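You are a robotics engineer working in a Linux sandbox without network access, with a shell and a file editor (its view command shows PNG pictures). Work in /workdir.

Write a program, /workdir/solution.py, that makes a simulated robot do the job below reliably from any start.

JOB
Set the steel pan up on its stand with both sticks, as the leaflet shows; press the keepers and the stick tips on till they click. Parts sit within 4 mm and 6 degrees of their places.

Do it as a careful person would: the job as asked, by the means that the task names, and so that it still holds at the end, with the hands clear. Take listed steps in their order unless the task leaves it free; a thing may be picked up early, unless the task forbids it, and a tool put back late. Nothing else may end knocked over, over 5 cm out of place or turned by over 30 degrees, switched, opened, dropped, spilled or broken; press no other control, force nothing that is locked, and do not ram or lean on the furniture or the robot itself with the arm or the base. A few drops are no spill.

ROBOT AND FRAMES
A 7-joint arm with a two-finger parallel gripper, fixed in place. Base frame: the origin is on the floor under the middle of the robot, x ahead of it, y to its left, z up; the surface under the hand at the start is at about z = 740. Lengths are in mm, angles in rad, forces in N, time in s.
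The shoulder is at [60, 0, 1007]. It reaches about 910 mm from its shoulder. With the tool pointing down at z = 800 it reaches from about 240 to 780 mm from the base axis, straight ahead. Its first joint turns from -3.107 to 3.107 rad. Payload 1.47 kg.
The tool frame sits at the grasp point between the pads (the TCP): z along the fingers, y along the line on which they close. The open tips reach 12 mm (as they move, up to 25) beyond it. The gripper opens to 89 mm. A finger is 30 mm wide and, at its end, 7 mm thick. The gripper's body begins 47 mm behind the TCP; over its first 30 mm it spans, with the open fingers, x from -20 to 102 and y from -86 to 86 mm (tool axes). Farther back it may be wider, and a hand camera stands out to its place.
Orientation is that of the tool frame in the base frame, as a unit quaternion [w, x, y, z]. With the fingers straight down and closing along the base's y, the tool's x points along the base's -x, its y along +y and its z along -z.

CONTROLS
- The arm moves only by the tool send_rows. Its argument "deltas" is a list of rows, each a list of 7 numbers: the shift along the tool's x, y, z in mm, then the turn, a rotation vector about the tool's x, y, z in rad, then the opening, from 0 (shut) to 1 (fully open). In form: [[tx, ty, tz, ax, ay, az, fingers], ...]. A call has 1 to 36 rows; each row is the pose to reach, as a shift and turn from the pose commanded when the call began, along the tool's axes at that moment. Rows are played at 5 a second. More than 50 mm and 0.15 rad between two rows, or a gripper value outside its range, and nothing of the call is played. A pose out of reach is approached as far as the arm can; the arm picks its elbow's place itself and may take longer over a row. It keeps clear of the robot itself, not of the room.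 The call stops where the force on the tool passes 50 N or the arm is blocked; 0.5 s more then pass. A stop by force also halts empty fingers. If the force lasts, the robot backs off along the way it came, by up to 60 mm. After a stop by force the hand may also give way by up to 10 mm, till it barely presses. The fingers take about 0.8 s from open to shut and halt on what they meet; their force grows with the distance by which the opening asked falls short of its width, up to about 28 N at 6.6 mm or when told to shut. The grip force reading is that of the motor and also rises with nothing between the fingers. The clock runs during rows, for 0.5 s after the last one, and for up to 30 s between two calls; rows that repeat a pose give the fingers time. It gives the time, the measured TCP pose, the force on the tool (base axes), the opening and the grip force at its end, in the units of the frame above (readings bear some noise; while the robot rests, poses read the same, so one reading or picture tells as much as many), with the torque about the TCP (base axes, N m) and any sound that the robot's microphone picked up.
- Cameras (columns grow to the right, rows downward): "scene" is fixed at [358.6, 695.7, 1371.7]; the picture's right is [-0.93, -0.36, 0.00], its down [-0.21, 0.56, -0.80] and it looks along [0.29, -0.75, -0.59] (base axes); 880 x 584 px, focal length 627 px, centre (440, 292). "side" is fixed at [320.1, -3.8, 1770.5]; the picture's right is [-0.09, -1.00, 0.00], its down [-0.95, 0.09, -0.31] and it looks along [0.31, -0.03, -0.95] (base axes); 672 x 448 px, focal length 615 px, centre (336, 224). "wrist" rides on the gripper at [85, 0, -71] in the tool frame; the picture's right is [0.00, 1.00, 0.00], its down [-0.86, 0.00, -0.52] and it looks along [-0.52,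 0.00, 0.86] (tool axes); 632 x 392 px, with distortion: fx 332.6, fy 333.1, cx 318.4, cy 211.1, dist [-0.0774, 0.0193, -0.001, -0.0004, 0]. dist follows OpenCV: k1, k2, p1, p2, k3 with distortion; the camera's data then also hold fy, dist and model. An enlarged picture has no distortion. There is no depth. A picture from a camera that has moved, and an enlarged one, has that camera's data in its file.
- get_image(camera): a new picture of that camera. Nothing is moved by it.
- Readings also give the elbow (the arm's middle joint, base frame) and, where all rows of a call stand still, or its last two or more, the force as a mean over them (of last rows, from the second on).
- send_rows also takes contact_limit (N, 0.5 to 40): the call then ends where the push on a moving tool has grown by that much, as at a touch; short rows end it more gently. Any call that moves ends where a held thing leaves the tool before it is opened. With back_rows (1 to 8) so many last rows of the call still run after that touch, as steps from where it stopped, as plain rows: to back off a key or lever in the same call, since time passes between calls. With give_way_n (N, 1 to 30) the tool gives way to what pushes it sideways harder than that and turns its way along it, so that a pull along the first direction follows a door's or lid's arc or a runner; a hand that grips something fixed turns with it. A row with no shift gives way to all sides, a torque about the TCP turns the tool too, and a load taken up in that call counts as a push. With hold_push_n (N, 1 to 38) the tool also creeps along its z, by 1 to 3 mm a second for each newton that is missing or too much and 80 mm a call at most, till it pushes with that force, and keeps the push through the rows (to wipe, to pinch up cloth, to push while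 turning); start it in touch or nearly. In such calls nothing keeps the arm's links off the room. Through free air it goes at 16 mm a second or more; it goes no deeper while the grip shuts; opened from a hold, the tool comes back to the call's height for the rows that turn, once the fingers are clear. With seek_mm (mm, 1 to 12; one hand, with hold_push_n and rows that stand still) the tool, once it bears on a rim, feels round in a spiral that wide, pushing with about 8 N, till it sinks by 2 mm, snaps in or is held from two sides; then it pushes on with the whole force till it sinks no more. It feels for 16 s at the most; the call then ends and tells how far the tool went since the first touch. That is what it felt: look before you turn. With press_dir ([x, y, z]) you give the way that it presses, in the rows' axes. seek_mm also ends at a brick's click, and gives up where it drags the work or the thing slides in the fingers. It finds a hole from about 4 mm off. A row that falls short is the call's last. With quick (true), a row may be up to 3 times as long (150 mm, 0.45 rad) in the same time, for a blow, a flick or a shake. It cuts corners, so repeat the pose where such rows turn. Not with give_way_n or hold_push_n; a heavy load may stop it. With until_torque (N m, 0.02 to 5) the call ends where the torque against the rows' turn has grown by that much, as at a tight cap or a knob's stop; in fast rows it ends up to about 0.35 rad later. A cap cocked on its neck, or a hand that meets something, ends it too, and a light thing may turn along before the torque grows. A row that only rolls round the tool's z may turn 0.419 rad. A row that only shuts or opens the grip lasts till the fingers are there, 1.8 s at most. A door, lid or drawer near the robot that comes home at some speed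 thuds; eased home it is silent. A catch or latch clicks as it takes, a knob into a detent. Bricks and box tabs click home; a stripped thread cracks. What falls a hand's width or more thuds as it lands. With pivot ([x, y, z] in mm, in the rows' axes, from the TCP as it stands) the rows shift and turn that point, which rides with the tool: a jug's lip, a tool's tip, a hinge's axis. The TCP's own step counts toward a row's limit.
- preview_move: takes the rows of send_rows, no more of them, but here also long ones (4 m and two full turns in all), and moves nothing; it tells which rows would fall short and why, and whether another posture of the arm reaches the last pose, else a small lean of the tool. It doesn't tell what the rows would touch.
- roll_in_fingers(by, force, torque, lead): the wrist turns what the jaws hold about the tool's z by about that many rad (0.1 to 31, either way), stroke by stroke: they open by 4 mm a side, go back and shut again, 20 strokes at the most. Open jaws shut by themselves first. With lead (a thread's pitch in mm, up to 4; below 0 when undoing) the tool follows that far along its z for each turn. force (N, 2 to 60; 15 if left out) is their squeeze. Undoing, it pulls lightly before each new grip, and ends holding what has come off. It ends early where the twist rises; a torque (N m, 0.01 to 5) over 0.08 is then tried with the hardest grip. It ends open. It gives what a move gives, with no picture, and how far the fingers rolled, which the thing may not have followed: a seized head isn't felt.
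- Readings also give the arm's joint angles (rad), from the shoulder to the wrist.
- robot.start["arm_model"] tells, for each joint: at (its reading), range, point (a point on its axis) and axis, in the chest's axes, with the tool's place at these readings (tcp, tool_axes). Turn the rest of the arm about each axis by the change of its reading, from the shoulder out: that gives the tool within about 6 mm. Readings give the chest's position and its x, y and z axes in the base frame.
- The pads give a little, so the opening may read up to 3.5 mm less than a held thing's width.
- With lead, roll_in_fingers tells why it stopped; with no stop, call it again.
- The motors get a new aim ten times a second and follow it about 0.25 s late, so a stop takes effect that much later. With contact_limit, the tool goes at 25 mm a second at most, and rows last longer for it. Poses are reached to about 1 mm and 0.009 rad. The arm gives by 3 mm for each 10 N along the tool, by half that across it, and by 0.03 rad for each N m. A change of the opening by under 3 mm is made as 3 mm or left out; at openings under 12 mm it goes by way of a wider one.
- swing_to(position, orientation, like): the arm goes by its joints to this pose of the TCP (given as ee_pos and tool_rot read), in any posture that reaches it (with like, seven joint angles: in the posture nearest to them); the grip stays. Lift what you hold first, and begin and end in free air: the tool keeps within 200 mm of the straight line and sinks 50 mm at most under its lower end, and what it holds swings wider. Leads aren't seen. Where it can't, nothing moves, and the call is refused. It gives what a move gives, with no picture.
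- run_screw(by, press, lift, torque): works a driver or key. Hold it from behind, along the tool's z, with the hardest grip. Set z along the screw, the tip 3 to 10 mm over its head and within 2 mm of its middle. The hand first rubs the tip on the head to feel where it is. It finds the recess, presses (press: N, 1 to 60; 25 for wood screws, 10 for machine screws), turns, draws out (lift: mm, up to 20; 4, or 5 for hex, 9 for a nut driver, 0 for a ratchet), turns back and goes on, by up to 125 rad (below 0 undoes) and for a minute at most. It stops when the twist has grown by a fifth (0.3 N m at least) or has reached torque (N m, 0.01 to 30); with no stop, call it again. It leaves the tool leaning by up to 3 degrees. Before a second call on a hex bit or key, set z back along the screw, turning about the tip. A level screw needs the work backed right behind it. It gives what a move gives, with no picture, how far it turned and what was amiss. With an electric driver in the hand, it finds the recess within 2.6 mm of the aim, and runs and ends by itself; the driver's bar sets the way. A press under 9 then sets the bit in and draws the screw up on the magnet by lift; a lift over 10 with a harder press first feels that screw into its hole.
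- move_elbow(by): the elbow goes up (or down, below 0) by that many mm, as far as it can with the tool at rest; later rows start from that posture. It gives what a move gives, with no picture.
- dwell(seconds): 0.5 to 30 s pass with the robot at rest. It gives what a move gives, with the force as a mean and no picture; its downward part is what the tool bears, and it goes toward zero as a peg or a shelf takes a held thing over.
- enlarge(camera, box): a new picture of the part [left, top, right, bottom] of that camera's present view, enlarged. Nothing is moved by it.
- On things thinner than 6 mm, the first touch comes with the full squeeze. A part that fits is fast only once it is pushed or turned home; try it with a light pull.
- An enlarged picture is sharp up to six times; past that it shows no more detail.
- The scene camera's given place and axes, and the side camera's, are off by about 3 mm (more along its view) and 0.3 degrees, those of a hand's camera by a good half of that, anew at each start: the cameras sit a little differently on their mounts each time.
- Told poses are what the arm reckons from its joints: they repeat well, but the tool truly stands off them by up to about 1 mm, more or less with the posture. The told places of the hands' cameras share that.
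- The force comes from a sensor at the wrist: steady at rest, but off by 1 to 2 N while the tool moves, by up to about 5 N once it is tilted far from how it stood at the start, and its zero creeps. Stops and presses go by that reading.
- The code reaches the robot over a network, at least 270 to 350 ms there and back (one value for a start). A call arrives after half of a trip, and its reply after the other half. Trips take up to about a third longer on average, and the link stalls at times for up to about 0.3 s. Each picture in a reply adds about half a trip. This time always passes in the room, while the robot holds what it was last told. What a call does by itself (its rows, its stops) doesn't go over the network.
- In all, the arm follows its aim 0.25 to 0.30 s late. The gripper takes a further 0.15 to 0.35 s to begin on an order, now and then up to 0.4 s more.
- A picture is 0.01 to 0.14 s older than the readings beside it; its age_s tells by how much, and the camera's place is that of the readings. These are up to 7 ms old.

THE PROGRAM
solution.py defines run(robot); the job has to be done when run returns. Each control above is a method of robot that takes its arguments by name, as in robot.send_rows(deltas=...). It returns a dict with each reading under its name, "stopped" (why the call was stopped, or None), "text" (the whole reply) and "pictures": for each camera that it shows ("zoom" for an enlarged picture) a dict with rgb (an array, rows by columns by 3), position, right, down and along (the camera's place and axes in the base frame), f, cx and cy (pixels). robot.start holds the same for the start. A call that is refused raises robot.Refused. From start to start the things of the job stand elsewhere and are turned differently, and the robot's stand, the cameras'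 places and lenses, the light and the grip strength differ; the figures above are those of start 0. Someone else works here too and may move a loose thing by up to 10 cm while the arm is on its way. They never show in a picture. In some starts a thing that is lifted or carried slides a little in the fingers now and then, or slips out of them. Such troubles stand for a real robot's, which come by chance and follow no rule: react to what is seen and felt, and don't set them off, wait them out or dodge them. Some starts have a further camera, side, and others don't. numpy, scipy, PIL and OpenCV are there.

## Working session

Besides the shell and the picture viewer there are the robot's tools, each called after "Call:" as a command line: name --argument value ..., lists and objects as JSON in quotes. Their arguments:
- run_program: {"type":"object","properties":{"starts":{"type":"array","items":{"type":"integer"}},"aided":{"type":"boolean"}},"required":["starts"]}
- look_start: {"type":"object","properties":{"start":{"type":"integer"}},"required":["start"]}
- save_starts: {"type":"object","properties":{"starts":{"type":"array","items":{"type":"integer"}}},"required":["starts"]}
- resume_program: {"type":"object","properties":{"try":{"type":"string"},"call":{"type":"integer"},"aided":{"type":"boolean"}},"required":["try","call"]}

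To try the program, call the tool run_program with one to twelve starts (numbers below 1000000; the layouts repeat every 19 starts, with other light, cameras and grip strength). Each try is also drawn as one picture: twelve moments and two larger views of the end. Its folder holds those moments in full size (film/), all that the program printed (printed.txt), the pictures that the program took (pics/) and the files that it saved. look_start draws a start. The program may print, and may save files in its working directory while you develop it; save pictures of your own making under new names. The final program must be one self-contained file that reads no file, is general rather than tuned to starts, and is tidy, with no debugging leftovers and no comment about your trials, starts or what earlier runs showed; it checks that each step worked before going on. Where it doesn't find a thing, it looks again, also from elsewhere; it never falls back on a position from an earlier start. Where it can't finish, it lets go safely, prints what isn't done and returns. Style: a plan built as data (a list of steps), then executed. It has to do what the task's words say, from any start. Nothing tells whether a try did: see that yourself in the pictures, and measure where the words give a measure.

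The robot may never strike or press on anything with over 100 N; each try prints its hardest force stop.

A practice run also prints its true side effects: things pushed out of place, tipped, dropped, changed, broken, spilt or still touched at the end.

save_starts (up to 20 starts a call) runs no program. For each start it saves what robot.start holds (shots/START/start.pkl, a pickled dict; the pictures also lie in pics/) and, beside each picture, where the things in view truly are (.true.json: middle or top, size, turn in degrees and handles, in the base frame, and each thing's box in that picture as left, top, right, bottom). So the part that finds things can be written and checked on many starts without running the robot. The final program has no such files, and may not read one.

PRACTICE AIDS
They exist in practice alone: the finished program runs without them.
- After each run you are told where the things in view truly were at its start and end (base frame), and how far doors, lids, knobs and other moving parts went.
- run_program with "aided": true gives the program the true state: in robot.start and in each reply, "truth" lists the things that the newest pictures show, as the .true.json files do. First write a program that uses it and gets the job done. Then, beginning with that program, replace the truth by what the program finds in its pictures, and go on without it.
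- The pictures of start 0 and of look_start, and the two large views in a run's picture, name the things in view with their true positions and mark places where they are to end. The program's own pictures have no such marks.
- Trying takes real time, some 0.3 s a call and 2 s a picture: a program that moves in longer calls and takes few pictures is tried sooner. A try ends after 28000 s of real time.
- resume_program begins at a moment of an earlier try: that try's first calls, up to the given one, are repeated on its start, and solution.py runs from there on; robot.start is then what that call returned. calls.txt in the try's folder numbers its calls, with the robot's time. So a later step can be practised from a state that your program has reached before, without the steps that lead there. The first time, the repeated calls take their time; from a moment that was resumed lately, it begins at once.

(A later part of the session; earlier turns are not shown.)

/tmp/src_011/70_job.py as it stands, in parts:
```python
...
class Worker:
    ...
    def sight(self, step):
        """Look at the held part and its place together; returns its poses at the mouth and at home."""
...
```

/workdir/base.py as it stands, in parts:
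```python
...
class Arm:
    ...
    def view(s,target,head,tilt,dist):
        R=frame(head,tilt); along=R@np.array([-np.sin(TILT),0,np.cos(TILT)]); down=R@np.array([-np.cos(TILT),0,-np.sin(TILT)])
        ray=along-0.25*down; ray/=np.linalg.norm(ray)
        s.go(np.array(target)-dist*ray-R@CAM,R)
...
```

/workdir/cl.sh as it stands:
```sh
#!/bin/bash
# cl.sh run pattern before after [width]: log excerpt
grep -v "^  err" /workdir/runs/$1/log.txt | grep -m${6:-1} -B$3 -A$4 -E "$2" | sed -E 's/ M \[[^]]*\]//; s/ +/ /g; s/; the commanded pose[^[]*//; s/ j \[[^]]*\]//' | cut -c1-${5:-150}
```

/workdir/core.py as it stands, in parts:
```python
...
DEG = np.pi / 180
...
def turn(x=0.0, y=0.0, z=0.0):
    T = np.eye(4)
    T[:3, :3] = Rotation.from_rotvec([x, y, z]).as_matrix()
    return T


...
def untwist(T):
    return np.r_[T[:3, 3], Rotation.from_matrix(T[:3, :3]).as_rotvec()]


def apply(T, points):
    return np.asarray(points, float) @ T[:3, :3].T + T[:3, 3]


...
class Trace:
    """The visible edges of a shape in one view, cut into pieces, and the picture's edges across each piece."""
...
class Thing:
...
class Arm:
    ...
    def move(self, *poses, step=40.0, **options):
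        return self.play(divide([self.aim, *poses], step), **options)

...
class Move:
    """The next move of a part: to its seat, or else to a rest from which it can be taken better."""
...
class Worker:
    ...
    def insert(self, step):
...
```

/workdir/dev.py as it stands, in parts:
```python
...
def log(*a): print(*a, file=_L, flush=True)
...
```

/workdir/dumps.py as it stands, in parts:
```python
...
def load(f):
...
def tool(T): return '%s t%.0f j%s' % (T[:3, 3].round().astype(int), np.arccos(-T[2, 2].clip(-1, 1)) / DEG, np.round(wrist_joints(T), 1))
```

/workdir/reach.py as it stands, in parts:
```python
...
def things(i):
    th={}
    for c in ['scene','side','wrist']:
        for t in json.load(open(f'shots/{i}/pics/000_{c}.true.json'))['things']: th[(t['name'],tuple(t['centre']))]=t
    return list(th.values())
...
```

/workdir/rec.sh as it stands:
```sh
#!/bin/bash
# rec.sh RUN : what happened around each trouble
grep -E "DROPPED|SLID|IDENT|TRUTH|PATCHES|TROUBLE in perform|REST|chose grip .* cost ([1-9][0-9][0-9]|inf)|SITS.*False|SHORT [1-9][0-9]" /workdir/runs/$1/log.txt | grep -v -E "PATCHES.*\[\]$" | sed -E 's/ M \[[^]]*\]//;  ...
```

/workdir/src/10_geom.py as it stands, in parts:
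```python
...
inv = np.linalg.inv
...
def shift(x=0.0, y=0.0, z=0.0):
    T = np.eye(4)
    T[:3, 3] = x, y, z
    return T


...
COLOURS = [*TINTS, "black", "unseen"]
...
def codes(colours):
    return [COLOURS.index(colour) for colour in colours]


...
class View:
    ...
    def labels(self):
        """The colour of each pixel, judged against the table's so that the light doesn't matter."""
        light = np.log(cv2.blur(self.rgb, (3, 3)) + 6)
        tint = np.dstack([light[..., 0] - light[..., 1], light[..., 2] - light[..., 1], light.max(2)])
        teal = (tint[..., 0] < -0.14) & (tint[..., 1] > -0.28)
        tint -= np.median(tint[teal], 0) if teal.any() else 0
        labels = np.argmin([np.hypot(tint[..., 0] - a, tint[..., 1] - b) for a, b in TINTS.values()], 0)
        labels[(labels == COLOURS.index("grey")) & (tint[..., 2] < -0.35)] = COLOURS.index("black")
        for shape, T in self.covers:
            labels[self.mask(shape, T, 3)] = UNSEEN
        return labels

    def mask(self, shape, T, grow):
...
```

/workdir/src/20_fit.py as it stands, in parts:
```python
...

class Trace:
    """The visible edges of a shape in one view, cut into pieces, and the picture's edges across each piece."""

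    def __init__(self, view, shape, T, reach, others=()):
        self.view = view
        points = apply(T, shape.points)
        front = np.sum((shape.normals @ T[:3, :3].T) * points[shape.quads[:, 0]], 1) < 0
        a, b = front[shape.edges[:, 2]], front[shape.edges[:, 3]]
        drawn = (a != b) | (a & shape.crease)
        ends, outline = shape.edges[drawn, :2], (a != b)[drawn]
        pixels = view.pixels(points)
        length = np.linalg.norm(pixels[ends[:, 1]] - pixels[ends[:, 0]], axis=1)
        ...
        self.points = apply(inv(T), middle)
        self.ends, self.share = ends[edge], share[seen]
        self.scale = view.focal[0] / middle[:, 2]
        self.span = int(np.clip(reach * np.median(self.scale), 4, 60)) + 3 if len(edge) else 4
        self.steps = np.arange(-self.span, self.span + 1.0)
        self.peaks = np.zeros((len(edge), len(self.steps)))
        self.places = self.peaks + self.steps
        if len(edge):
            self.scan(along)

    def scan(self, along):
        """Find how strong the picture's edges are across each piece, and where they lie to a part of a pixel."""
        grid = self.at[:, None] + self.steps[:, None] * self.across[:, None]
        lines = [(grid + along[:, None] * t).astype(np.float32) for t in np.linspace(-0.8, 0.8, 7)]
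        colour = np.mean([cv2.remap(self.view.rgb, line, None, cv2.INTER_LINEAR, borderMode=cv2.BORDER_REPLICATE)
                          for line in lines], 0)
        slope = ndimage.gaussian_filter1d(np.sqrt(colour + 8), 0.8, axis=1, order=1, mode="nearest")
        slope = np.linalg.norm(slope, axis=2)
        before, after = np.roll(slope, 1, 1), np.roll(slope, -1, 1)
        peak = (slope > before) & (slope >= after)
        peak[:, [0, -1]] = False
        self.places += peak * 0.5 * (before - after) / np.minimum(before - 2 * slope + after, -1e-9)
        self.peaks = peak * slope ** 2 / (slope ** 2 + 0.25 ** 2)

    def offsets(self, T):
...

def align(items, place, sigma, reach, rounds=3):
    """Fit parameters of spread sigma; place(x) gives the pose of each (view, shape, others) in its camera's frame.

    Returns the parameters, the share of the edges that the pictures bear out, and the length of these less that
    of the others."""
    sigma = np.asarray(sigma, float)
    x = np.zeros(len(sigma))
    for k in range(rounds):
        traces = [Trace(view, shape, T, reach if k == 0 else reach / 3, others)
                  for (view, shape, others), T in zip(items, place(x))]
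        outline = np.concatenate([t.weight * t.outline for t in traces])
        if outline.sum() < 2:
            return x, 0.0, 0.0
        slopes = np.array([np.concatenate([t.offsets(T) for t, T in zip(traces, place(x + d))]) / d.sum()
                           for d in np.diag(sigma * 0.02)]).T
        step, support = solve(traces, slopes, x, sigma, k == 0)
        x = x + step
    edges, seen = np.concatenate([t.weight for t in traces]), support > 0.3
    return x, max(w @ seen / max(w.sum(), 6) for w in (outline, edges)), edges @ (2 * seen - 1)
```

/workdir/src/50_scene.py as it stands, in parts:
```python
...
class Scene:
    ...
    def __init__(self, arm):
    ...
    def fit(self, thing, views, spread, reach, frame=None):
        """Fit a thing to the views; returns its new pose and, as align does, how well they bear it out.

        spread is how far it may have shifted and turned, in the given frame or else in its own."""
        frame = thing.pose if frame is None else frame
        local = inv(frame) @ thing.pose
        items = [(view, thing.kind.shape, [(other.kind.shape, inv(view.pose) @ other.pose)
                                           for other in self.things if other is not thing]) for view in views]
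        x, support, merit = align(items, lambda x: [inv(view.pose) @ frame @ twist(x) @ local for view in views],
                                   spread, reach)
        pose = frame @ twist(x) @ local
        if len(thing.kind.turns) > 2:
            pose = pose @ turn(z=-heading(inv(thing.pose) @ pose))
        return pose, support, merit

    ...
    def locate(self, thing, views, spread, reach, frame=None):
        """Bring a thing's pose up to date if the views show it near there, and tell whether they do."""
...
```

```bash
cd /workdir; python3 - <<'E'
import glob,re,numpy as np
for f in sorted(glob.glob('runs/036*/log.txt')):
    print(f); last=None; L=open(f).read().split('\n'); n=0
    for i,l in enumerate(L):
        m=re.match(r'  TRUE (\d+) ([a-z ]+) tooltilt (\d+) moved \[([^]]*)\] tilt (\d+) est \[([^]]*)\] tilt (\d+)',l)
        if m:
            n+=1; a=np.array(m[4].split(),float); b=np.array(m[6].split(),float); h=next(x for x in L[i::-1] if 'HELD' in x)
            if np.abs(a).max()>2.6 or np.abs(a-b).max()>2.2 or 'SLID' in h or abs(int(m[5])-int(m[7]))>2: print(re.sub(' +',' ',l[6:]),'|',re.sub(' +',' ',h.split(m[2])[1])[:38])
    print(n,'views')
E
```

```text
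runs/036_start14/log.txt
 22 brace tooltilt 27 moved [-1. -0.8 -0.1] tilt 0 est [-0.5 -0.5 -3.8] tilt 2 |  1.00/114 1.00/120 1.00/121 0.66/34 
 23 brace tooltilt 27 moved [-0.7 -0.9 -0.4] tilt 0 est [-0.4 -0.6 -2.9] tilt 1 |  1.00/114 1.00/122 1.00/120 0.66/37 
 24 brace tooltilt 26 moved [-0.4 -0.1 -0.1] tilt 1 est [-0.5 -0.1 -2.9] tilt 0 |  0.99/119 0.99/117 0.99/118 0.97/119 
 31 pan tooltilt 0 moved [ 2. 0.8 -2.8] tilt 1 est [ 0.7 0.1 -3.6] tilt 1 |  0.97/160 0.94/149 0.95/153 0.63/41 
 32 pan tooltilt 1 moved [ 1.3 0.3 -3.3] tilt 0 est [ 1.1 0.3 -4.3] tilt 0 |  0.98/153 0.98/150 0.99/154 0.61/36 
 40 keeper tooltilt 2 moved [2.8 0.4 0.7] tilt 2 est [ 1.6 -0. -0.6] tilt 0 |  1.00/24 0.94/26 0.46/-2 0.50/-0 
 47 keeper tooltilt 2 moved [0.5 0.4 0.4] tilt 3 est [ 1. -0.2 -1.5] tilt 0 |  0.97/28 0.97/28 0.93/25 0.40/-6 
 48 keeper tooltilt 3 moved [ 0.8 0.1 -0.3] tilt 3 est [ 1.2 -0.4 -1.4] tilt 0 |  1.00/30 1.00/29 1.00/29 0.43/-4 
42 views
runs/036_start17/log.txt
 8 fork post tooltilt 14 moved [ 4.1 0.3 -23.4] tilt 1 est [ 2.3 0.9 -22.4] tilt 1 |  0.91/23 0.75/11 0.88/39 0.86/41 SLID 
 9 fork post tooltilt 14 moved [ 4.7 0.3 -23.4] tilt 1 est [ 2.9 0.8 -22.7] tilt 1 |  0.88/35 0.87/42 0.88/35 0.74/12 
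 24 fork post tooltilt 55 moved [-2.2 0. 1.2] tilt 0 est [ 0.6 0.4 -0. ] tilt 0 |  1.00/46 0.96/46 0.92/43 0.90/34 
 25 fork post tooltilt 55 moved [-2.4 0.7 0.5] tilt 1 est [ 0.5 0.8 -0.2] tilt 0 |  1.00/46 1.00/46 0.93/35 0.98/38 
 26 fork post tooltilt 56 moved [-1.3 -0.1 0.6] tilt 1 est [ 1.1 -0.5 -0. ] tilt 1 |  1.00/48 0.96/45 0.93/36 0.93/34 
 27 fork post tooltilt 55 moved [-2.7 1.2 1.1] tilt 1 est [0.4 0.5 0.2] tilt 0 |  1.00/46 1.00/46 0.93/34 0.90/31 
 33 fork post tooltilt 27 moved [ 2. -1.3 -0.7] tilt 0 est [-0.5 0.1 -2.2] tilt 0 |  0.86/33 0.88/32 0.89/35 0.51/1 
 39 brace tooltilt 27 moved [-0.2 -1. 0.4] tilt 0 est [-2.8 -0.2 -5.2] tilt 1 |  0.99/129 1.00/125 1.00/129 1.00/138 
 40 brace tooltilt 27 moved [-1. -0.8 0.1] tilt 0 est [ -4. -0. -10.1] tilt 3 |  0.94/114 1.00/128 1.00/128 1.00/135 S
 41 brace tooltilt 23 moved [-0.4 -0.6 -0.5] tilt 4 est [ -2.7 -1. -10.7] tilt 0 |  0.99/117 1.00/115 0.99/118 0.93/111 
 42 brace tooltilt 24 moved [-1.1 -0.5 -0.6] tilt 3 est [-2.8 -0.6 -9.6] tilt 0 |  0.98/123 0.99/118 0.98/123 0.95/114 
 81 keeper tooltilt 0 moved [-0.7 -0.3 -0. ] tilt 0 est [ 0.7 -0.3 -1.1] tilt 3 |  1.00/30 1.00/31 1.00/30 0.41/-6 
 82 keeper tooltilt 0 moved [-0. -0.5 0.6] tilt 0 est [ 1.2 0.2 -1.7] tilt 1 |  1.00/31 1.00/31 1.00/31 0.34/-15 
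 83 keeper tooltilt 1 moved [ 0.1 -0.5 -0.2] tilt 0 est [ 1.8 -0. -1.2] tilt 3 |  1.00/36 1.00/37 0.95/32 0.55/3 
30 views
runs/036_start2/log.txt
 26 brace tooltilt 27 moved [1.8 0.3 1. ] tilt 0 est [ 0.9 -0. -3.2] tilt 2 |  1.00/123 1.00/119 1.00/120 0.65/32 
 27 brace tooltilt 27 moved [ 1.5 -0.4 1.3] tilt 0 est [ 0.6 -0.7 -2.6] tilt 1 |  1.00/114 1.00/113 1.00/116 0.66/27 
 29 brace tooltilt 26 moved [0.5 0. 1.6] tilt 1 est [-0. 0. -1.7] tilt 0 |  1.00/128 1.00/127 1.00/126 0.72/45 
 34 pan tooltilt 0 moved [ 1.4 0.6 -4.8] tilt 2 est [ 1.4 0.6 -6.4] tilt 2 |  0.96/142 0.95/140 0.93/136 0.58/27 
 35 pan tooltilt 2 moved [ 0.8 0.1 -5.8] tilt 0 est [ 1.6 1.1 -6.9] tilt 0 |  0.98/156 0.97/144 0.98/154 0.73/72 
 36 pan tooltilt 2 moved [ 0.7 -0.3 -4.4] tilt 0 est [ 1.2 0.7 -6.1] tilt 0 |  0.97/144 0.96/142 0.95/140 0.65/49 
 40 keeper tooltilt 0 moved [-0.3 0.8 4.3] tilt 0 est [ 1.6 -0.3 1.4] tilt 1 |  1.00/30 1.00/37 0.36/-9 0.34/-15 SLID
 41 keeper tooltilt 0 moved [-0.2 0.3 4. ] tilt 0 est [2.3 0.1 0.8] tilt 1 |  1.00/36 1.00/30 1.00/31 0.38/-13 
 43 keeper tooltilt 2 moved [0.2 0.2 4.1] tilt 2 est [1.7 0.1 1.2] tilt 0 |  1.00/36 1.00/35 0.95/27 0.40/-6 
 48 keeper tooltilt 0 moved [-0.4 -0. 0.1] tilt 0 est [ 0.9 -0.3 -2.5] tilt 1 |  1.00/30 1.00/30 1.00/30 0.43/-5 
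25 views
runs/036_start6/log.txt
 17 fork post tooltilt 28 moved [ 0.7 -0.3 -2.4] tilt 0 est [-1.4 0.2 -3.5] tilt 2 |  0.85/28 0.86/33 0.87/35 0.57/-4 SLID 
 18 fork post tooltilt 26 moved [ 1.6 0.2 -2. ] tilt 1 est [-2.2 0.3 -3.5] tilt 1 |  0.85/30 0.85/28 0.85/30 0.75/-9 
 19 fork post tooltilt 25 moved [ 1.7 -0.4 -2. ] tilt 2 est [-3.1 -0.4 -3.1] tilt 1 |  0.85/32 0.84/27 0.83/28 0.48/-9 
 20 fork post tooltilt 25 moved [ 1. 0.4 -1.9] tilt 3 est [-3.9 -0.1 -3.3] tilt 1 |  0.90/39 0.90/40 0.70/-9 0.43/-9 
 23 fork post tooltilt 27 moved [ 1.8 -0. -1.8] tilt 1 est [-1. -0.4 -2.9] tilt 1 |  0.84/27 0.84/27 0.84/26 0.75/-8 
 24 fork post tooltilt 26 moved [ 1.9 0.4 -1.6] tilt 2 est [-2.3 -0.5 -2.7] tilt 1 |  0.82/30 0.84/30 0.86/33 0.55/-5 
 25 fork post tooltilt 26 moved [ 4.6 -0.5 -0.8] tilt 6 est [ 3.8 -0.6 -1.4] tilt 5 |  0.77/27 0.79/29 0.65/14 0.65/-1 
 26 fork post tooltilt 31 moved [ 4.3 0.2 -1.1] tilt 0 est [ 2.9 -0.1 -2.3] tilt 1 |  0.75/24 0.79/28 0.83/29 0.66/-7 
 27 fork post tooltilt 31 moved [ 5. -0. -2.1] tilt 1 est [ 2.4 0.2 -2.5] tilt 1 |  0.77/26 0.75/24 0.73/21 0.65/-8 
 28 fork post tooltilt 30 moved [ 4.2 -0.2 -1.6] tilt 1 est [ 1.4 -0.3 -2.4] tilt 1 |  0.86/35 0.79/28 0.85/28 0.66/-6 
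 29 fork post tooltilt 29 moved [ 7. -0.3 -1.1] tilt 5 est [ 6.4 -0.1 -0.4] tilt 5 |  0.68/17 0.85/30 0.54/2 0.73/11 SLID [
 30 fork post tooltilt 34 moved [ 7.3 0.9 -1.2] tilt 0 est [ 6.3 0.4 -0.8] tilt 0 |  0.93/36 0.93/36 0.93/35 0.49/-2 
 43 pan tooltilt 1 moved [ 2.6 0.1 -5.6] tilt 1 est [ 2.1 -0. -6.2] tilt 1 |  0.93/133 0.93/144 0.96/152 0.70/62 SL
 44 pan tooltilt 2 moved [ 1.8 1.2 -6.6] tilt 0 est [ 1.7 0.4 -6.6] tilt 0 |  0.93/144 0.95/149 0.94/138 0.67/52 
 45 pan tooltilt 2 moved [ 2.6 1.1 -6.1] tilt 1 est [ 1.7 0.7 -6.5] tilt 1 |  0.98/158 0.98/159 0.97/158 0.62/39 
 46 pan tooltilt 2 moved [ 1.8 0.3 -5.6] tilt 0 est [ 1.7 0.1 -6. ] tilt 1 |  0.95/151 0.94/148 0.94/137 0.65/51 
 47 pan tooltilt 1 moved [ 3.4 0.4 -5.8] tilt 1 est [ 3. 0.2 -6.2] tilt 1 |  0.93/140 0.92/139 0.92/137 0.64/44 
 48 pan tooltilt 2 moved [ 4.3 0.5 -5.1] tilt 1 est [ 3.2 0.1 -5.9] tilt 1 |  0.93/144 0.93/144 0.94/146 0.48/-5 
 49 pan tooltilt 2 moved [ 4.6 0.8 -6.6] tilt 0 est [ 3.5 0.2 -6.9] tilt 0 |  0.93/137 0.92/135 0.93/137 0.62/37 
 50 pan tooltilt 2 moved [ 4. 0.3 -6.1] tilt 1 est [ 3.6 0.4 -6.7] tilt 1 |  0.91/135 0.91/135 0.92/136 0.63/39 
 51 pan tooltilt 2 moved [ 4.5 0.3 -6.5] tilt 1 est [ 3.4 -0. -6.6] tilt 0 |  0.91/136 0.91/136 0.91/135 0.48/-8 
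 52 pan tooltilt 2 moved [ 5.1 1. -6.8] tilt 1 est [ 3.8 0.2 -6.5] tilt 1 |  0.94/137 0.94/137 0.95/139 0.47/-10 
 53 pan tooltilt 2 moved [ 4.7 0.3 -6.5] tilt 1 est [ 3.5 -0.1 -6.5] tilt 0 |  0.92/136 0.91/135 0.91/134 0.47/-11 
 60 keeper tooltilt 2 moved [ 0.9 -0.2 1.6] tilt 2 est [0.9 0.4 0.8] tilt 0 |  0.88/23 1.00/31 0.37/-8 0.40/-8 SLID 
61 views
```

```bash
cd /workdir; cat whyno.py; ./rec.sh 036_start2 220 | tail -22; python3 whyno.py 036_start2 "left keeper" | cut -c1-250 | tail -30
```

```text
from dumps import *
import glob, time
run, name = sys.argv[1:3]; f = sorted(glob.glob('runs/%s/state*.pkl' % run))[int(sys.argv[3]) if len(sys.argv) > 3 else -1]
w = state(f); st = next(p for p in PLAN if p.name == name); sc = w.scene; k = st.kind; home = sc.plinth.pose @ st.seat
for part in sc.loose(k):
    print(f, part.middle, part.pose[2, :3])
    for g, grip in enumerate(k.grips):
        r = Room(sc.obstacles(part), sc.table, grip.width + 9)
        if len(k.turns) < 3: print('  ', g, *[why(r, part.pose @ T @ grip.pose) for T in k.turns], '->', *[why(r, home @ T @ grip.pose) for T in k.turns], end=' |')
        else: print('  ', g, *[why(r, P @ min(k.turns, key=lambda T: (min(r.strain(P @ T @ grip.pose), 1e5), (P @ T @ grip.pose)[2, 2] + abs((P @ T @ grip.pose)[2, 1]))) @ grip.pose) for P in (part.pose, home)], end=' |')
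    t0 = time.time(); m = Planner(sc).next_move(part, home, st.depth, []); print('\n', m.cost, k.grips.index(m.grip), m.rest is not None and (m.rest[:3, 3], m.rest[2, :3]), '%.1fs' % (time.time() - t0))
 SHORT 28.8
 SHORT 27.2
 HELD 40 keeper 1.00/30 1.00/37 0.36/-9 0.34/-15 SLID [-0.66 -0.02 -2.02 -0 -0.02 -0 ]
 TROUBLE in perform the keeper has left the fingers
 PATCHES keeper [[824, 47, 802], [805, 72, 842], [639, 485, 746]]
 IDENT [52, 53, 54, 55] keeper near [824 47 802] -> (([849.8, 35.1, 763.7]), 'up', ([ 0.24, 0.96, -0.11]), 'z axis', ([-0.95, -0.29, -0.11])) 1.8s 0.68/47 0.68/25 0.57/17 0.74/43 0.61/35 0.56/11 0.65/22 0.57/23
 TROUBLE in perform the keeper can't be taken where it lies
 TROUBLE in perform the keeper can't be taken where it lies
 PATCHES keeper [[849, 44, 756], [407, -609, 780], [389, -604, 828]]
 IDENT [77, 78, 79, 80] keeper near [849 44 756] -> None 1.6s 0.61/25 0.52/7 0.59/20 0.44/-26 0.55/13 0.67/46 0.48/-6 0.53/-4
 IDENT [81, 82, 83, 84] keeper near [ 407 -609 780] -> None 1.8s 0.26/-65 0.06/-157 0.12/-104 0.12/-137 0.12/-110 0.16/-85 0.14/-95 0.11/-94
 IDENT [85, 86, 87, 88] keeper near [ 389 -604 828] -> None 1.7s 0.15/-69 0.18/-77 0.09/-140 0.18/-60 0.04/-84 0.20/-60 0.09/-129 0.22/-68
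 TROUBLE in perform the keeper or the plinth is nowhere to be seen
runs/036_start2/state179.pkl [849.51  34.83 763.65] [ 0.24  0.96 -0.11]
   0 tilt+roll+table+cramp tilt+roll+table+cramp -> g8 g8 |   1 tilt+cramp tilt+cramp -> g-1 cramp |   2 tilt+roll+table+cramp tilt+roll+table -> g8 g8 |   3 tilt+roll+table+cramp tilt+roll+table -> g8 g8 |   4 tilt+roll+table+cramp tilt+roll+table+f
 inf 0 False 4.1s
```

```bash
cd /workdir; cat see.py; ls runs/036_start2/film | tail -4; ls runs/036_start2/ident* runs/036_start17/ident* runs/034_start33/ident*; ./rec.sh 036_start17 220 | tail -22 | head -12
```

```text
"""see.py dump...: the inspected views with the identified thing drawn in"""
from dumps import *
ims = []
for f in sys.argv[1:]:
    s, vs, k, c = load('runs/' + f + '.pkl'); t = identify(s, k, c, vs)
    print(f, t and (t.middle, t.pose[2, :3], t.pose[:3, 2]))
    ims += [crop(v, t.middle if t else c, k.shape.size * .7 + 12, [(k.shape, t.pose)] if t else [], 300) for v in vs]
sheet(ims, '/tmp/a.png')
08_330s.png
09_414s.png
10_485s.png
11_601s.png
runs/034_start33/ident060.pkl
runs/034_start33/ident067.pkl
runs/036_start17/ident013.pkl
runs/036_start17/ident049.pkl
runs/036_start17/ident053.pkl
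runs/036_start17/ident069.pkl
runs/036_start17/ident100.pkl
runs/036_start2/ident052.pkl
runs/036_start2/ident077.pkl
runs/036_start2/ident081.pkl
runs/036_start2/ident085.pkl
 PATCHES pan [[835, -35, 797], [700, -385, 772]]
 IDENT [49, 50, 51, 52] pan near [835 -35 797] -> None 1.6s 0.29/-262 0.30/-258 0.23/-380
 IDENT [53, 54, 55, 56] pan near [ 700 -385 772] -> (([ 704.2, -433.3, 791 ]), 'up', ([-0., -0., 1]), 'z axis', ([-0., -0., 1])) 1.5s 0.97/604 0.24/-335 0.21/-376
 TROUBLE in perform the keeper has left the fingers
 PATCHES keeper [[560, 331, 758], [648, 570, 746], [775, 350, 749]]
 IDENT [69, 70, 71, 72] keeper near [560 331 758] -> (([558.9, 333.9, 748.4]), 'up', ([ 0., -0., 1]), 'z axis', ([-0., 0., 1])) 1.8s 0.99/121 0.73/39 0.63/35 0.62/32 0.34/-56 0.41/-44 0.40/-32 0.36/-90
 TROUBLE in perform the stick has left the fingers
 PATCHES stick [[807, 297, 752], [528, 147, 759]]
 IDENT [100, 101, 102, 103] stick near [807 297 752] -> (([788.1, 292.3, 753.2]), 'up', ([-0.99, -0 , -0.12]), 'z axis', ([ 0.97, 0.22, -0.12])) 1.2s 1.00/138 1.00/136 0.39/-28 0.21/-58
 TROUBLE in perform the stick can't be taken where it lies
 TROUBLE in perform the stick can't be taken where it lies
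 TROUBLE in perform the stick can't be taken where it lies
```

```bash
cd /workdir; python3 see.py 036_start2/ident052 036_start17/ident100 034_start33/ident067; ./cl.sh 036_start2 "SHORT 28.8" 6 16 170 | grep -v -E "plinth|fork|TRUE"
```

```text
036_start2/ident052 (array([849.82,  35.1 , 763.69]), array([ 0.24,  0.96, -0.11]), array([-0.95, -0.29, -0.11]))
036_start17/ident100 (array([788.1 , 292.35, 753.16]), array([-0.99, -0.  , -0.12]), array([ 0.97,  0.22, -0.12]))
034_start33/ident067 (array([ 552.64, -166.42,  774.94]), array([-0., -0.,  1.]), array([-0., -0.,  1.]))
 mv 64s [580.1, -144.6, 958.4] F [-0.2, 0.3, 0.2] w 16.0 28.0 
 mv 68s [581.1, -145.3, 944.7] F [-0.2, 0.0, 0.3] w 16.0 28.5 stopped in row 12: touch 
 SHORT 28.8
 mv 70s [578.8, -145.1, 956.6] F [-0.5, 0.2, -0.1] w 16.0 28.2 
 mv 72s [579.8, -145.1, 958.0] F [-0.2, -0.2, -0.1] w 16.0 28.0 
 mv 79s [580.0, -144.8, 915.6] F [0.2, 0.1, 1.0] w 16.0 28.1 stopped in row 22: touch 
 SHORT -1.2
 mv 81s [578.6, -145.1, 915.3] F [0.0, -0.1, 0.4] w 24.3 0.0 
 mv 84s [564.4, -146.1, 973.4] F [-0.4, 0.3, 0.3] w 24.3 0.1 
```

View /tmp/a.png

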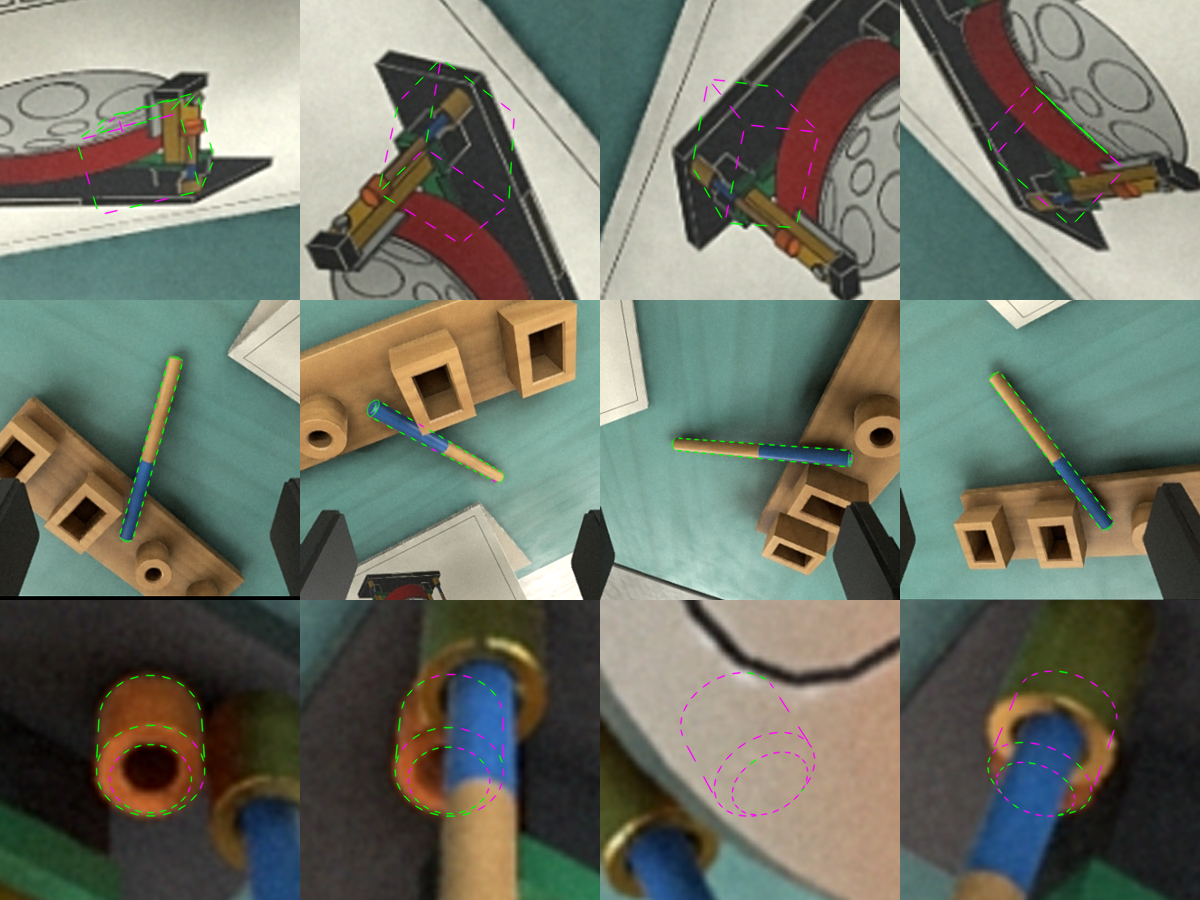

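```bash
cd /workdir; cat > t_held.py <<'E'
"""in-hand fits against the recorded truth"""
from dumps import *
import glob, collections
def run(sight, verbose=False, pat='runs/03[6-9]*/held*.pkl'):
    E = collections.defaultdict(list); prev = None
    for f in sorted(glob.glob(pat)):
        d = pickle.load(open(f, 'rb')); s, (v,), k, _ = load(f)
        if prev is None or prev[0] != f[:-12] or prev[1] is not k or np.allclose(d['grasp'], d['nominal']) and v.n > prev[2] + 1:
            w = Worker.__new__(Worker); w.grasp = w.hold = d['nominal']
        prev = (f[:-12], k, v.n); w.scene = s; part = Thing(k, v.tool @ w.grasp); s.things.append(part); w.move = Move(0, part, None, 0, None, None)
        sight(w, v); t = d['truth']; H = turn(z=np.arctan2(-v.tool[0, 1], v.tool[1, 1]))[:3, :3]
        e = np.r_[(part.middle - t['centre']) @ H, np.arccos(part.pose[2, 2].clip(-1, 1)) / DEG - t['tilt']]
        mv = (t['centre'] - apply(v.tool @ d['nominal'], k.shape.middle)) @ H
        E[k.name].append(e)
        if verbose and (np.abs(e) > [2.5, 2, 3, 2.5]).any(): print(f[5:-4], k.name, 'moved', mv.round(1), t['tilt'], 'err', e.round(1))
    for n, e in E.items(): e = np.array(e); print('%-10s n%3d mean' % (n, len(e)), e.mean(0).round(1), 'rms', np.sqrt((e ** 2).mean(0)).round(1), 'max', np.abs(e).max(0).round(1))
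if __name__ == '__main__':
    def nominal(w, v): pass
    print('nominal'); run(nominal); print('now'); run(Worker.sight_part, len(sys.argv) > 1)
E
python3 t_held.py v
```

```text
nominal
fork post  n 51 mean [-1.2  0.2  1.5  0.2] rms [2.4 0.7 4.8 1.3] max [ 7.3  2.3 23.4  5.9]
brace      n 17 mean [ 0.1  0.4 -0.1  0.1] rms [0.8 0.5 0.7 0.3] max [1.8 1.  1.6 0.5]
pan        n 25 mean [-2.2 -0.3  4.1  0.3] rms [2.7 0.5 4.6 1.2] max [5.1 1.2 6.8 2. ]
keeper     n 27 mean [-0.7  0.  -1.1  0.1] rms [1.2 0.4 1.7 0.3] max [2.8 1.  4.3 0.6]
stick      n 22 mean [0.1 0.1 0.  0.3] rms [1.  0.6 0.9 0.5] max [2.2 1.2 2.1 0.9]
stick tip  n 16 mean [-0.8  0.1 -0.   0.1] rms [0.9 0.5 0.5 0.3] max [1.9 0.8 0.9 0.6]
now
036_start14/held022 brace moved [-1.  -0.8 -0.1] 0 err [ 0.5  0.3 -3.6  1.5]
036_start14/held047 keeper moved [0.5 0.4 0.4] 3 err [ 0.5 -0.7 -1.9 -2.8]
036_start14/held048 keeper moved [ 0.8  0.1 -0.3] 3 err [ 0.3 -0.5 -1.1 -2.8]
036_start17/held024 fork post moved [-2.2  0.   1.2] 0 err [ 2.8  0.4 -1.2  0.4]
036_start17/held025 fork post moved [-2.4  0.7  0.5] 1 err [ 2.9  0.1 -0.7 -0.9]
036_start17/held027 fork post moved [-2.7  1.2  1.1] 1 err [ 3.1 -0.7 -0.8 -0.9]
036_start17/held032 fork post moved [ 1.8 -2.3  0.1] 0 err [-1.8  2.1 -1.8  0.4]
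036_start17/held033 fork post moved [ 2.  -1.3 -0.7] 0 err [-2.6  1.3 -1.5  0.4]
036_start17/held039 brace moved [-0.2 -1.   0.4] 0 err [-2.6  0.7 -5.6  0.7]
036_start17/held040 brace moved [-1.  -0.8  0.1] 0 err [ -3.1   0.8 -10.3   3.1]
036_start17/held041 brace moved [-0.4 -0.6 -0.5] 4 err [ -2.3  -0.3 -10.2  -3.6]
036_start17/held042 brace moved [-1.1 -0.5 -0.6] 3 err [-1.6 -0.2 -9.  -2.6]
036_start17/held081 keeper moved [-0.7 -0.3 -0. ] 0 err [ 1.4  0.  -1.1  2.7]
036_start17/held083 keeper moved [ 0.1 -0.5 -0.2] 0 err [ 1.6  0.5 -1.   3.1]
036_start2/held026 brace moved [1.8 0.3 1. ] 0 err [-0.9 -0.4 -4.2  1.5]
036_start2/held027 brace moved [ 1.5 -0.4  1.3] 0 err [-0.9 -0.3 -3.9  1.4]
036_start2/held029 brace moved [0.5 0.  1.6] 1 err [-0.5 -0.  -3.3 -0.7]
036_start2/held041 keeper moved [-0.2  0.3  4. ] 0 err [ 2.5 -0.2 -3.2  1.1]
036_start6/held018 fork post moved [ 1.6  0.2 -2. ] 1 err [-3.8  0.1 -1.5 -0. ]
036_start6/held019 fork post moved [ 1.7 -0.4 -2. ] 2 err [-4.8  0.  -1.  -1.2]
036_start6/held020 fork post moved [ 1.   0.4 -1.9] 3 err [-4.9 -0.5 -1.5 -2.4]
036_start6/held023 fork post moved [ 1.8 -0.  -1.8] 1 err [-2.8 -0.4 -1.2 -0.1]
036_start6/held024 fork post moved [ 1.9  0.4 -1.6] 2 err [-4.2 -0.9 -1.1 -1.3]
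036_start6/held027 fork post moved [ 5.  -0.  -2.1] 1 err [-2.6  0.2 -0.4 -0.3]
036_start6/held028 fork post moved [ 4.2 -0.2 -1.6] 1 err [-2.8 -0.1 -0.8 -0.3]
fork post  n 51 mean [-0.9  0.3 -0.9  0. ] rms [1.9 0.7 1.1 0.6] max [4.9 2.1 2.  2.4]
brace      n 17 mean [-0.8  0.1 -3.7  0.1] rms [1.3 0.4 4.9 1.6] max [ 3.1  0.8 10.3  3.6]
pan        n 25 mean [-0.4  0.  -0.6 -0.2] rms [0.8 0.5 0.9 0.4] max [1.3 1.1 1.8 0.8]
keeper     n 27 mean [ 0.6 -0.1 -1.7  0.5] rms [1.1 0.5 1.8 2. ] max [2.5 1.1 3.2 3.1]
stick      n 22 mean [-0.4  0.1 -0.1  0.2] rms [0.7 0.5 1.  0.5] max [1.4 1.1 2.1 1.1]
stick tip  n 16 mean [-0.2 -0.1 -0.9  0.2] rms [0.5 0.5 1.  0.7] max [1.3 0.8 1.8 1.5]
```

```bash
cd /workdir; python3 - <<'E'
import cv2,numpy as np
ims=[cv2.imread(f)[60:784,400:880] for f in ('runs/036_start6/o018.jpg','runs/036_start6/o020.jpg','runs/036_start6/o030.jpg','runs/036_start17/o040.jpg')]
cv2.imwrite('/tmp/a.png',np.hstack(ims))
E
```

```text
(no output)
```

View /tmp/a.png

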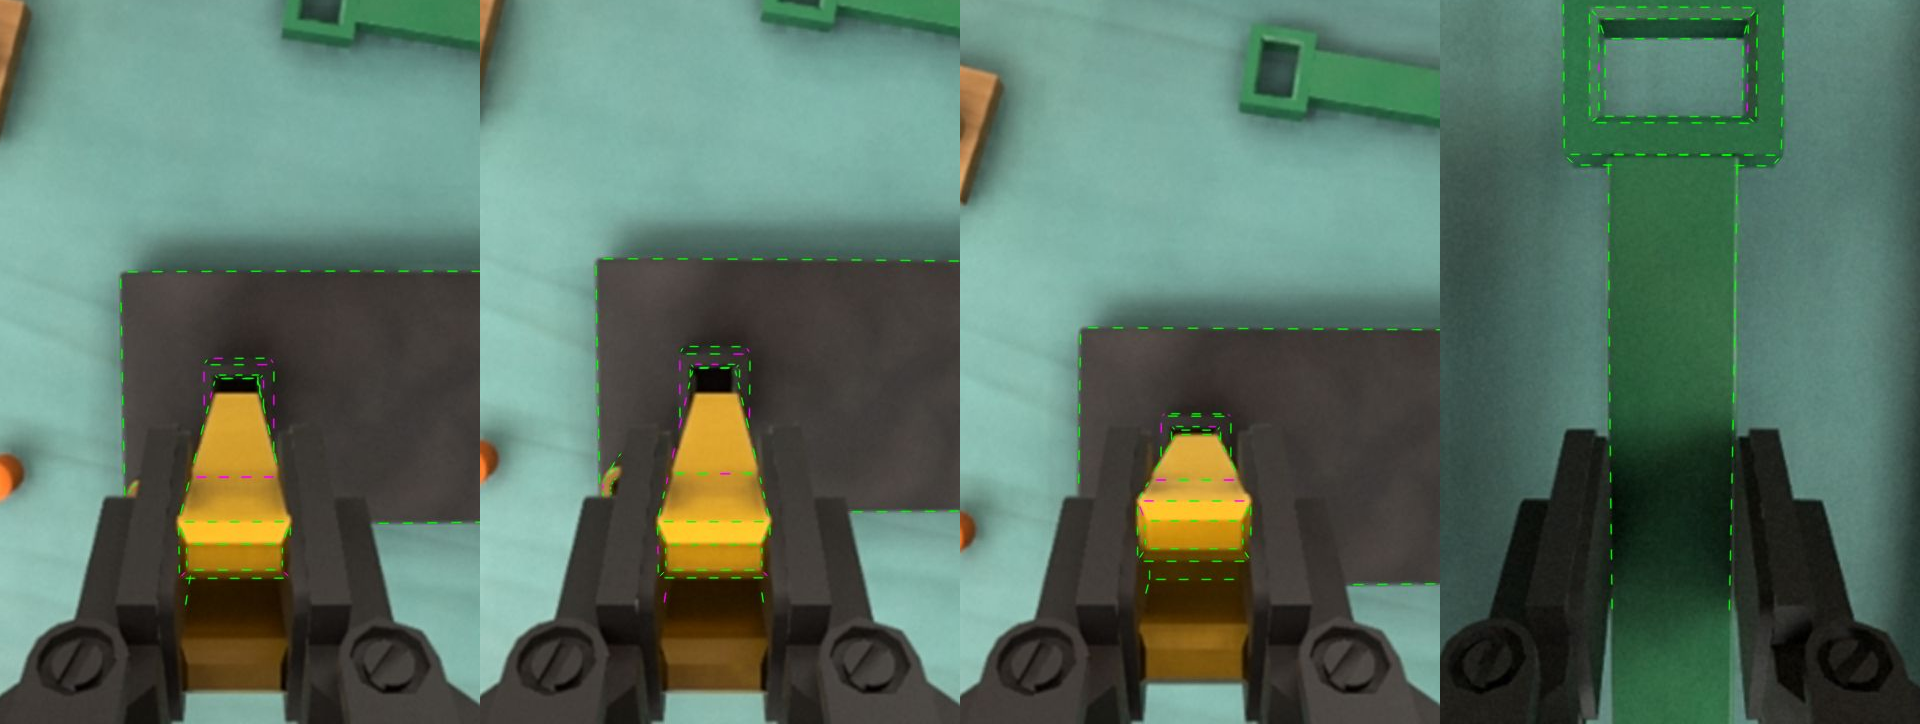

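```bash
cd /workdir; python3 - <<'E'
def sub(f,a,b):
    s=open(f).read(); assert s.count(a)==1,(f,a,s.count(a)); open(f,'w').write(s.replace(a,b))
f='src/20_fit.py'
sub(f,"def __init__(self, view, shape, T, reach, others=()):","def __init__(self, view, shape, T, reach, others=(), colours=COLOURS):")
sub(f,"self.scan(along)\n","self.scan(along, colours)\n")
sub(f,'''    def scan(self, along):
        """Find how strong the picture's edges are across each piece, and where they lie to a part of a pixel."""''',
'''    def scan(self, along, colours):
        """Find the picture's edges across each piece; those beside one of the colours count for more."""''')
sub(f,'''        self.peaks = peak * slope ** 2 / (slope ** 2 + 0.25 ** 2)
''','''        labels = cv2.remap(self.view.labels, lines[3], None, cv2.INTER_NEAREST, borderMode=cv2.BORDER_REPLICATE)
        beside = ndimage.maximum_filter1d(np.isin(labels, codes([*colours, "unseen"])), 7, axis=1)
        self.peaks = peak * np.where(beside, 1, FOREIGN) * slope ** 2 / (slope ** 2 + max(0.25, NOISE * np.median(slope)) ** 2)
''')
sub(f,"class Trace:","FOREIGN, NOISE = 0.5, 0\n\n\nclass Trace:")
sub(f,"def align(items, place, sigma, reach, rounds=3):","def align(items, place, sigma, reach, colours=COLOURS):")
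sub(f,"for k in range(rounds):","for k in range(3):")
sub(f,"reach / 3, others)","reach / 3, others, colours)")
sub('src/50_scene.py','''                                   spread, reach)
''','''                                  spread, reach, thing.kind.colours)
''')
sub('src/10_geom.py',"        return labels\n","        return labels.astype(np.uint8)\n")
E
bash build.sh; cat > /tmp/th.py <<'E'
import sys; sys.path.insert(0,'/workdir')
from t_held import *
def mk(held, sliding, a, b):
    def sight(self, view):
        scene, part, pads = self.scene, self.move.part, view.tool @ shift(z=15)
        part.pose = view.tool @ self.grasp
        best, slid = a + b * scene.fit(part, [view], held, 8, pads)[2], None
        level = shift(*pads[:3, 3]) @ turn(z=np.arctan2(-pads[0, 1], pads[1, 1]))
        for slide in (4, 14, 26):
            part.pose = shift(z=-slide) @ view.tool @ self.grasp
            pose, support, merit = scene.fit(part, [view], sliding, 20, level)
            if merit > best and support > 0.7:
                best, slid = merit, inv(view.tool) @ pose
        self.grasp = self.grasp if slid is None else slid
        part.pose = view.tool @ self.grasp
        scene.locate(part, [view], held, 8, pads)
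    return sight
for fo,no,held,sl,a,b in eval(sys.argv[1]):
    C.FOREIGN,C.NOISE=fo,no; print('==',fo,no,held,sl,a,b); run(mk(held,sl,a,b),len(sys.argv)>2)
E
(python3 /tmp/th.py "[(.5,0,HELD,SLIDING,5,1.05),(.5,3,HELD,SLIDING,5,1.05)]" > /tmp/o1 &  python3 /tmp/th.py "[(.5,0,(1,.6,.7,.012,.04,.012),SLIDING,5,1.2),(.5,3,(1,.6,.7,.012,.04,.012),SLIDING,5,1.2)]" > /tmp/o2; wait); cat /tmp/o1 /tmp/o2
```

```text
== 0.5 0 (2, 0.6, 2, 0.012, 0.04, 0.012) (0.6, 0.6, 5, 0.012, 0.06, 0.012) 5 1.05
fork post  n 51 mean [-1.2  0.2 -0.7  0. ] rms [2.4 0.8 1.1 1. ] max [5.2 2.1 2.  3.6]
brace      n 17 mean [-0.7  0.2 -2.9  0.1] rms [1.2 0.5 3.6 1.2] max [2.5 1.4 7.2 2.4]
pan        n 25 mean [-0.5  0.  -0.5 -0.1] rms [0.8 0.5 0.8 0.4] max [1.3 1.1 1.8 0.7]
keeper     n 27 mean [ 0.6 -0.1 -1.7  0.4] rms [1.  0.5 1.8 2.1] max [2.5 1.1 3.2 3.1]
stick      n 22 mean [-0.4  0.1 -0.1  0.2] rms [0.7 0.5 1.  0.5] max [1.4 1.1 2.1 1.1]
stick tip  n 16 mean [-0.2 -0.1 -0.9  0.2] rms [0.5 0.5 1.  0.7] max [1.3 0.8 1.8 1.5]
== 0.5 3 (2, 0.6, 2, 0.012, 0.04, 0.012) (0.6, 0.6, 5, 0.012, 0.06, 0.012) 5 1.05
fork post  n 51 mean [-0.7  0.3 -0.7  0.1] rms [1.6 0.7 1.2 0.5] max [4.9 2.1 3.1 1.2]
brace      n 17 mean [-0.7  0.2 -2.9  0.1] rms [1.2 0.5 3.6 1.2] max [2.5 1.4 7.2 2.4]
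pan        n 25 mean [-0.4  0.1 -0.7 -0.1] rms [0.7 0.5 0.9 0.4] max [1.2 1.1 1.9 0.6]
keeper     n 27 mean [ 0.6 -0.1 -1.7  0.4] rms [1.1 0.5 1.8 2.1] max [2.5 1.1 3.2 3.1]
stick      n 22 mean [-0.3  0.1 -0.7  0.3] rms [0.7 0.5 1.  0.6] max [1.3 1.1 2.6 1.1]
stick tip  n 16 mean [-0.2 -0.1 -0.9  0.2] rms [0.5 0.4 1.  0.5] max [1.3 0.8 1.8 1.1]
== 0.5 0 (1, 0.6, 0.7, 0.012, 0.04, 0.012) (0.6, 0.6, 5, 0.012, 0.06, 0.012) 5 1.2
fork post  n 51 mean [-0.8  0.3  0.4  0.2] rms [1.6 0.7 1.1 0.5] max [3.7 2.3 2.4 1.7]
brace      n 17 mean [-0.8  0.2 -3.1  0.1] rms [1.4 0.4 5.3 1.6] max [ 3.2  0.8 11.2  3.6]
pan        n 25 mean [-0.5  0.  -0.5 -0.1] rms [0.8 0.5 0.8 0.4] max [1.5 1.1 2.  0.7]
keeper     n 27 mean [ 0.1  0.  -1.2  0.6] rms [1.  0.5 1.5 2.2] max [2.5 1.  3.3 3.3]
stick      n 22 mean [-0.4  0.1  0.   0.3] rms [0.7 0.5 0.9 0.6] max [1.5 1.  2.  1.3]
stick tip  n 16 mean [-0.8 -0.1 -0.3  0.2] rms [0.9 0.5 0.5 0.7] max [2.  0.8 1.1 1.4]
== 0.5 3 (1, 0.6, 0.7, 0.012, 0.04, 0.012) (0.6, 0.6, 5, 0.012, 0.06, 0.012) 5 1.2
fork post  n 51 mean [-0.8  0.3  0.1  0.1] rms [1.6 0.7 1.1 0.5] max [3.7 2.3 2.6 1.6]
brace      n 17 mean [-0.8  0.1 -3.1  0.1] rms [1.4 0.4 5.3 1.6] max [ 3.2  0.8 11.2  3.6]
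pan        n 25 mean [-0.5  0.  -0.5 -0.1] rms [0.8 0.5 0.8 0.4] max [1.5 1.1 2.  0.7]
keeper     n 27 mean [ 0.1  0.  -1.2  0.6] rms [1.  0.5 1.5 2.2] max [2.5 1.  3.3 3.3]
stick      n 22 mean [-0.3  0.1 -0.2  0.4] rms [0.8 0.5 0.7 0.7] max [1.6 1.  1.3 1.3]
stick tip  n 16 mean [-0.6 -0.2 -0.5  0.4] rms [0.8 0.5 0.8 1. ] max [2.  0.8 1.9 2.8]
```

```bash
cd /workdir; cat > /tmp/tb.py <<'E'
import sys; sys.path.insert(0,'/workdir')
from dumps import *
ims=[]
for f in sys.argv[1:]:
    f='runs/'+f+'.pkl'; d=pickle.load(open(f,'rb')); s,(v,),k,_=load(f); t=Thing(k,v.tool@d['nominal']); pads=v.tool@shift(z=15)
    p,sup,m=s.fit(t,[v],(1,.6,.7,.012,.04,.012),8,pads); print(sup,m,untwist(inv(t.pose)@p), untwist(v.mount))
    im=cv2.resize(np.clip(v.rgb[...,::-1]*1.5,0,255).astype(np.uint8),None,fx=3,fy=3,interpolation=cv2.INTER_CUBIC)
    tr=Trace(v,k.shape,inv(v.pose)@p,1)
    for q,a,w,pk,pl in zip(tr.at,tr.across,tr.weight,tr.peaks,tr.places):
        dd=np.array([-a[1],a[0]])*w*2.5; ok=(pk*(abs(pl)<1.5)).max()>.3; P=lambda q:tuple(int(x) for x in np.rint(((q+.5)*3-.5)*16))
        cv2.line(im,P(q-dd),P(q+dd),(0,255,0) if ok else (255,0,255),1,cv2.LINE_AA,4)
    ims.append(im[:1000,700:1220])
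cv2.imwrite('/tmp/a.png',np.hstack(ims))
E
python3 /tmp/tb.py 036_start17/held040 036_start14/held022 036_start2/held026
```

```text
0.8926536413474875 104.46797609112018 [ 2.82 -0.86  0.34 -0.    0.02 -0.  ] [ 86.13   1.37 -69.34  -0.43  -0.43   1.53]
0.9487971789917609 103.99320073880895 [ 0.25  0.8  -0.68  0.   -0.    0.  ] [ 87.31  -0.31 -71.39  -0.43  -0.42   1.53]
1.0 122.44933591896194 [-0.94 -0.13 -1.2  -0.   -0.01  0.  ] [ 85.39  -0.79 -70.49  -0.43  -0.42   1.52]
```

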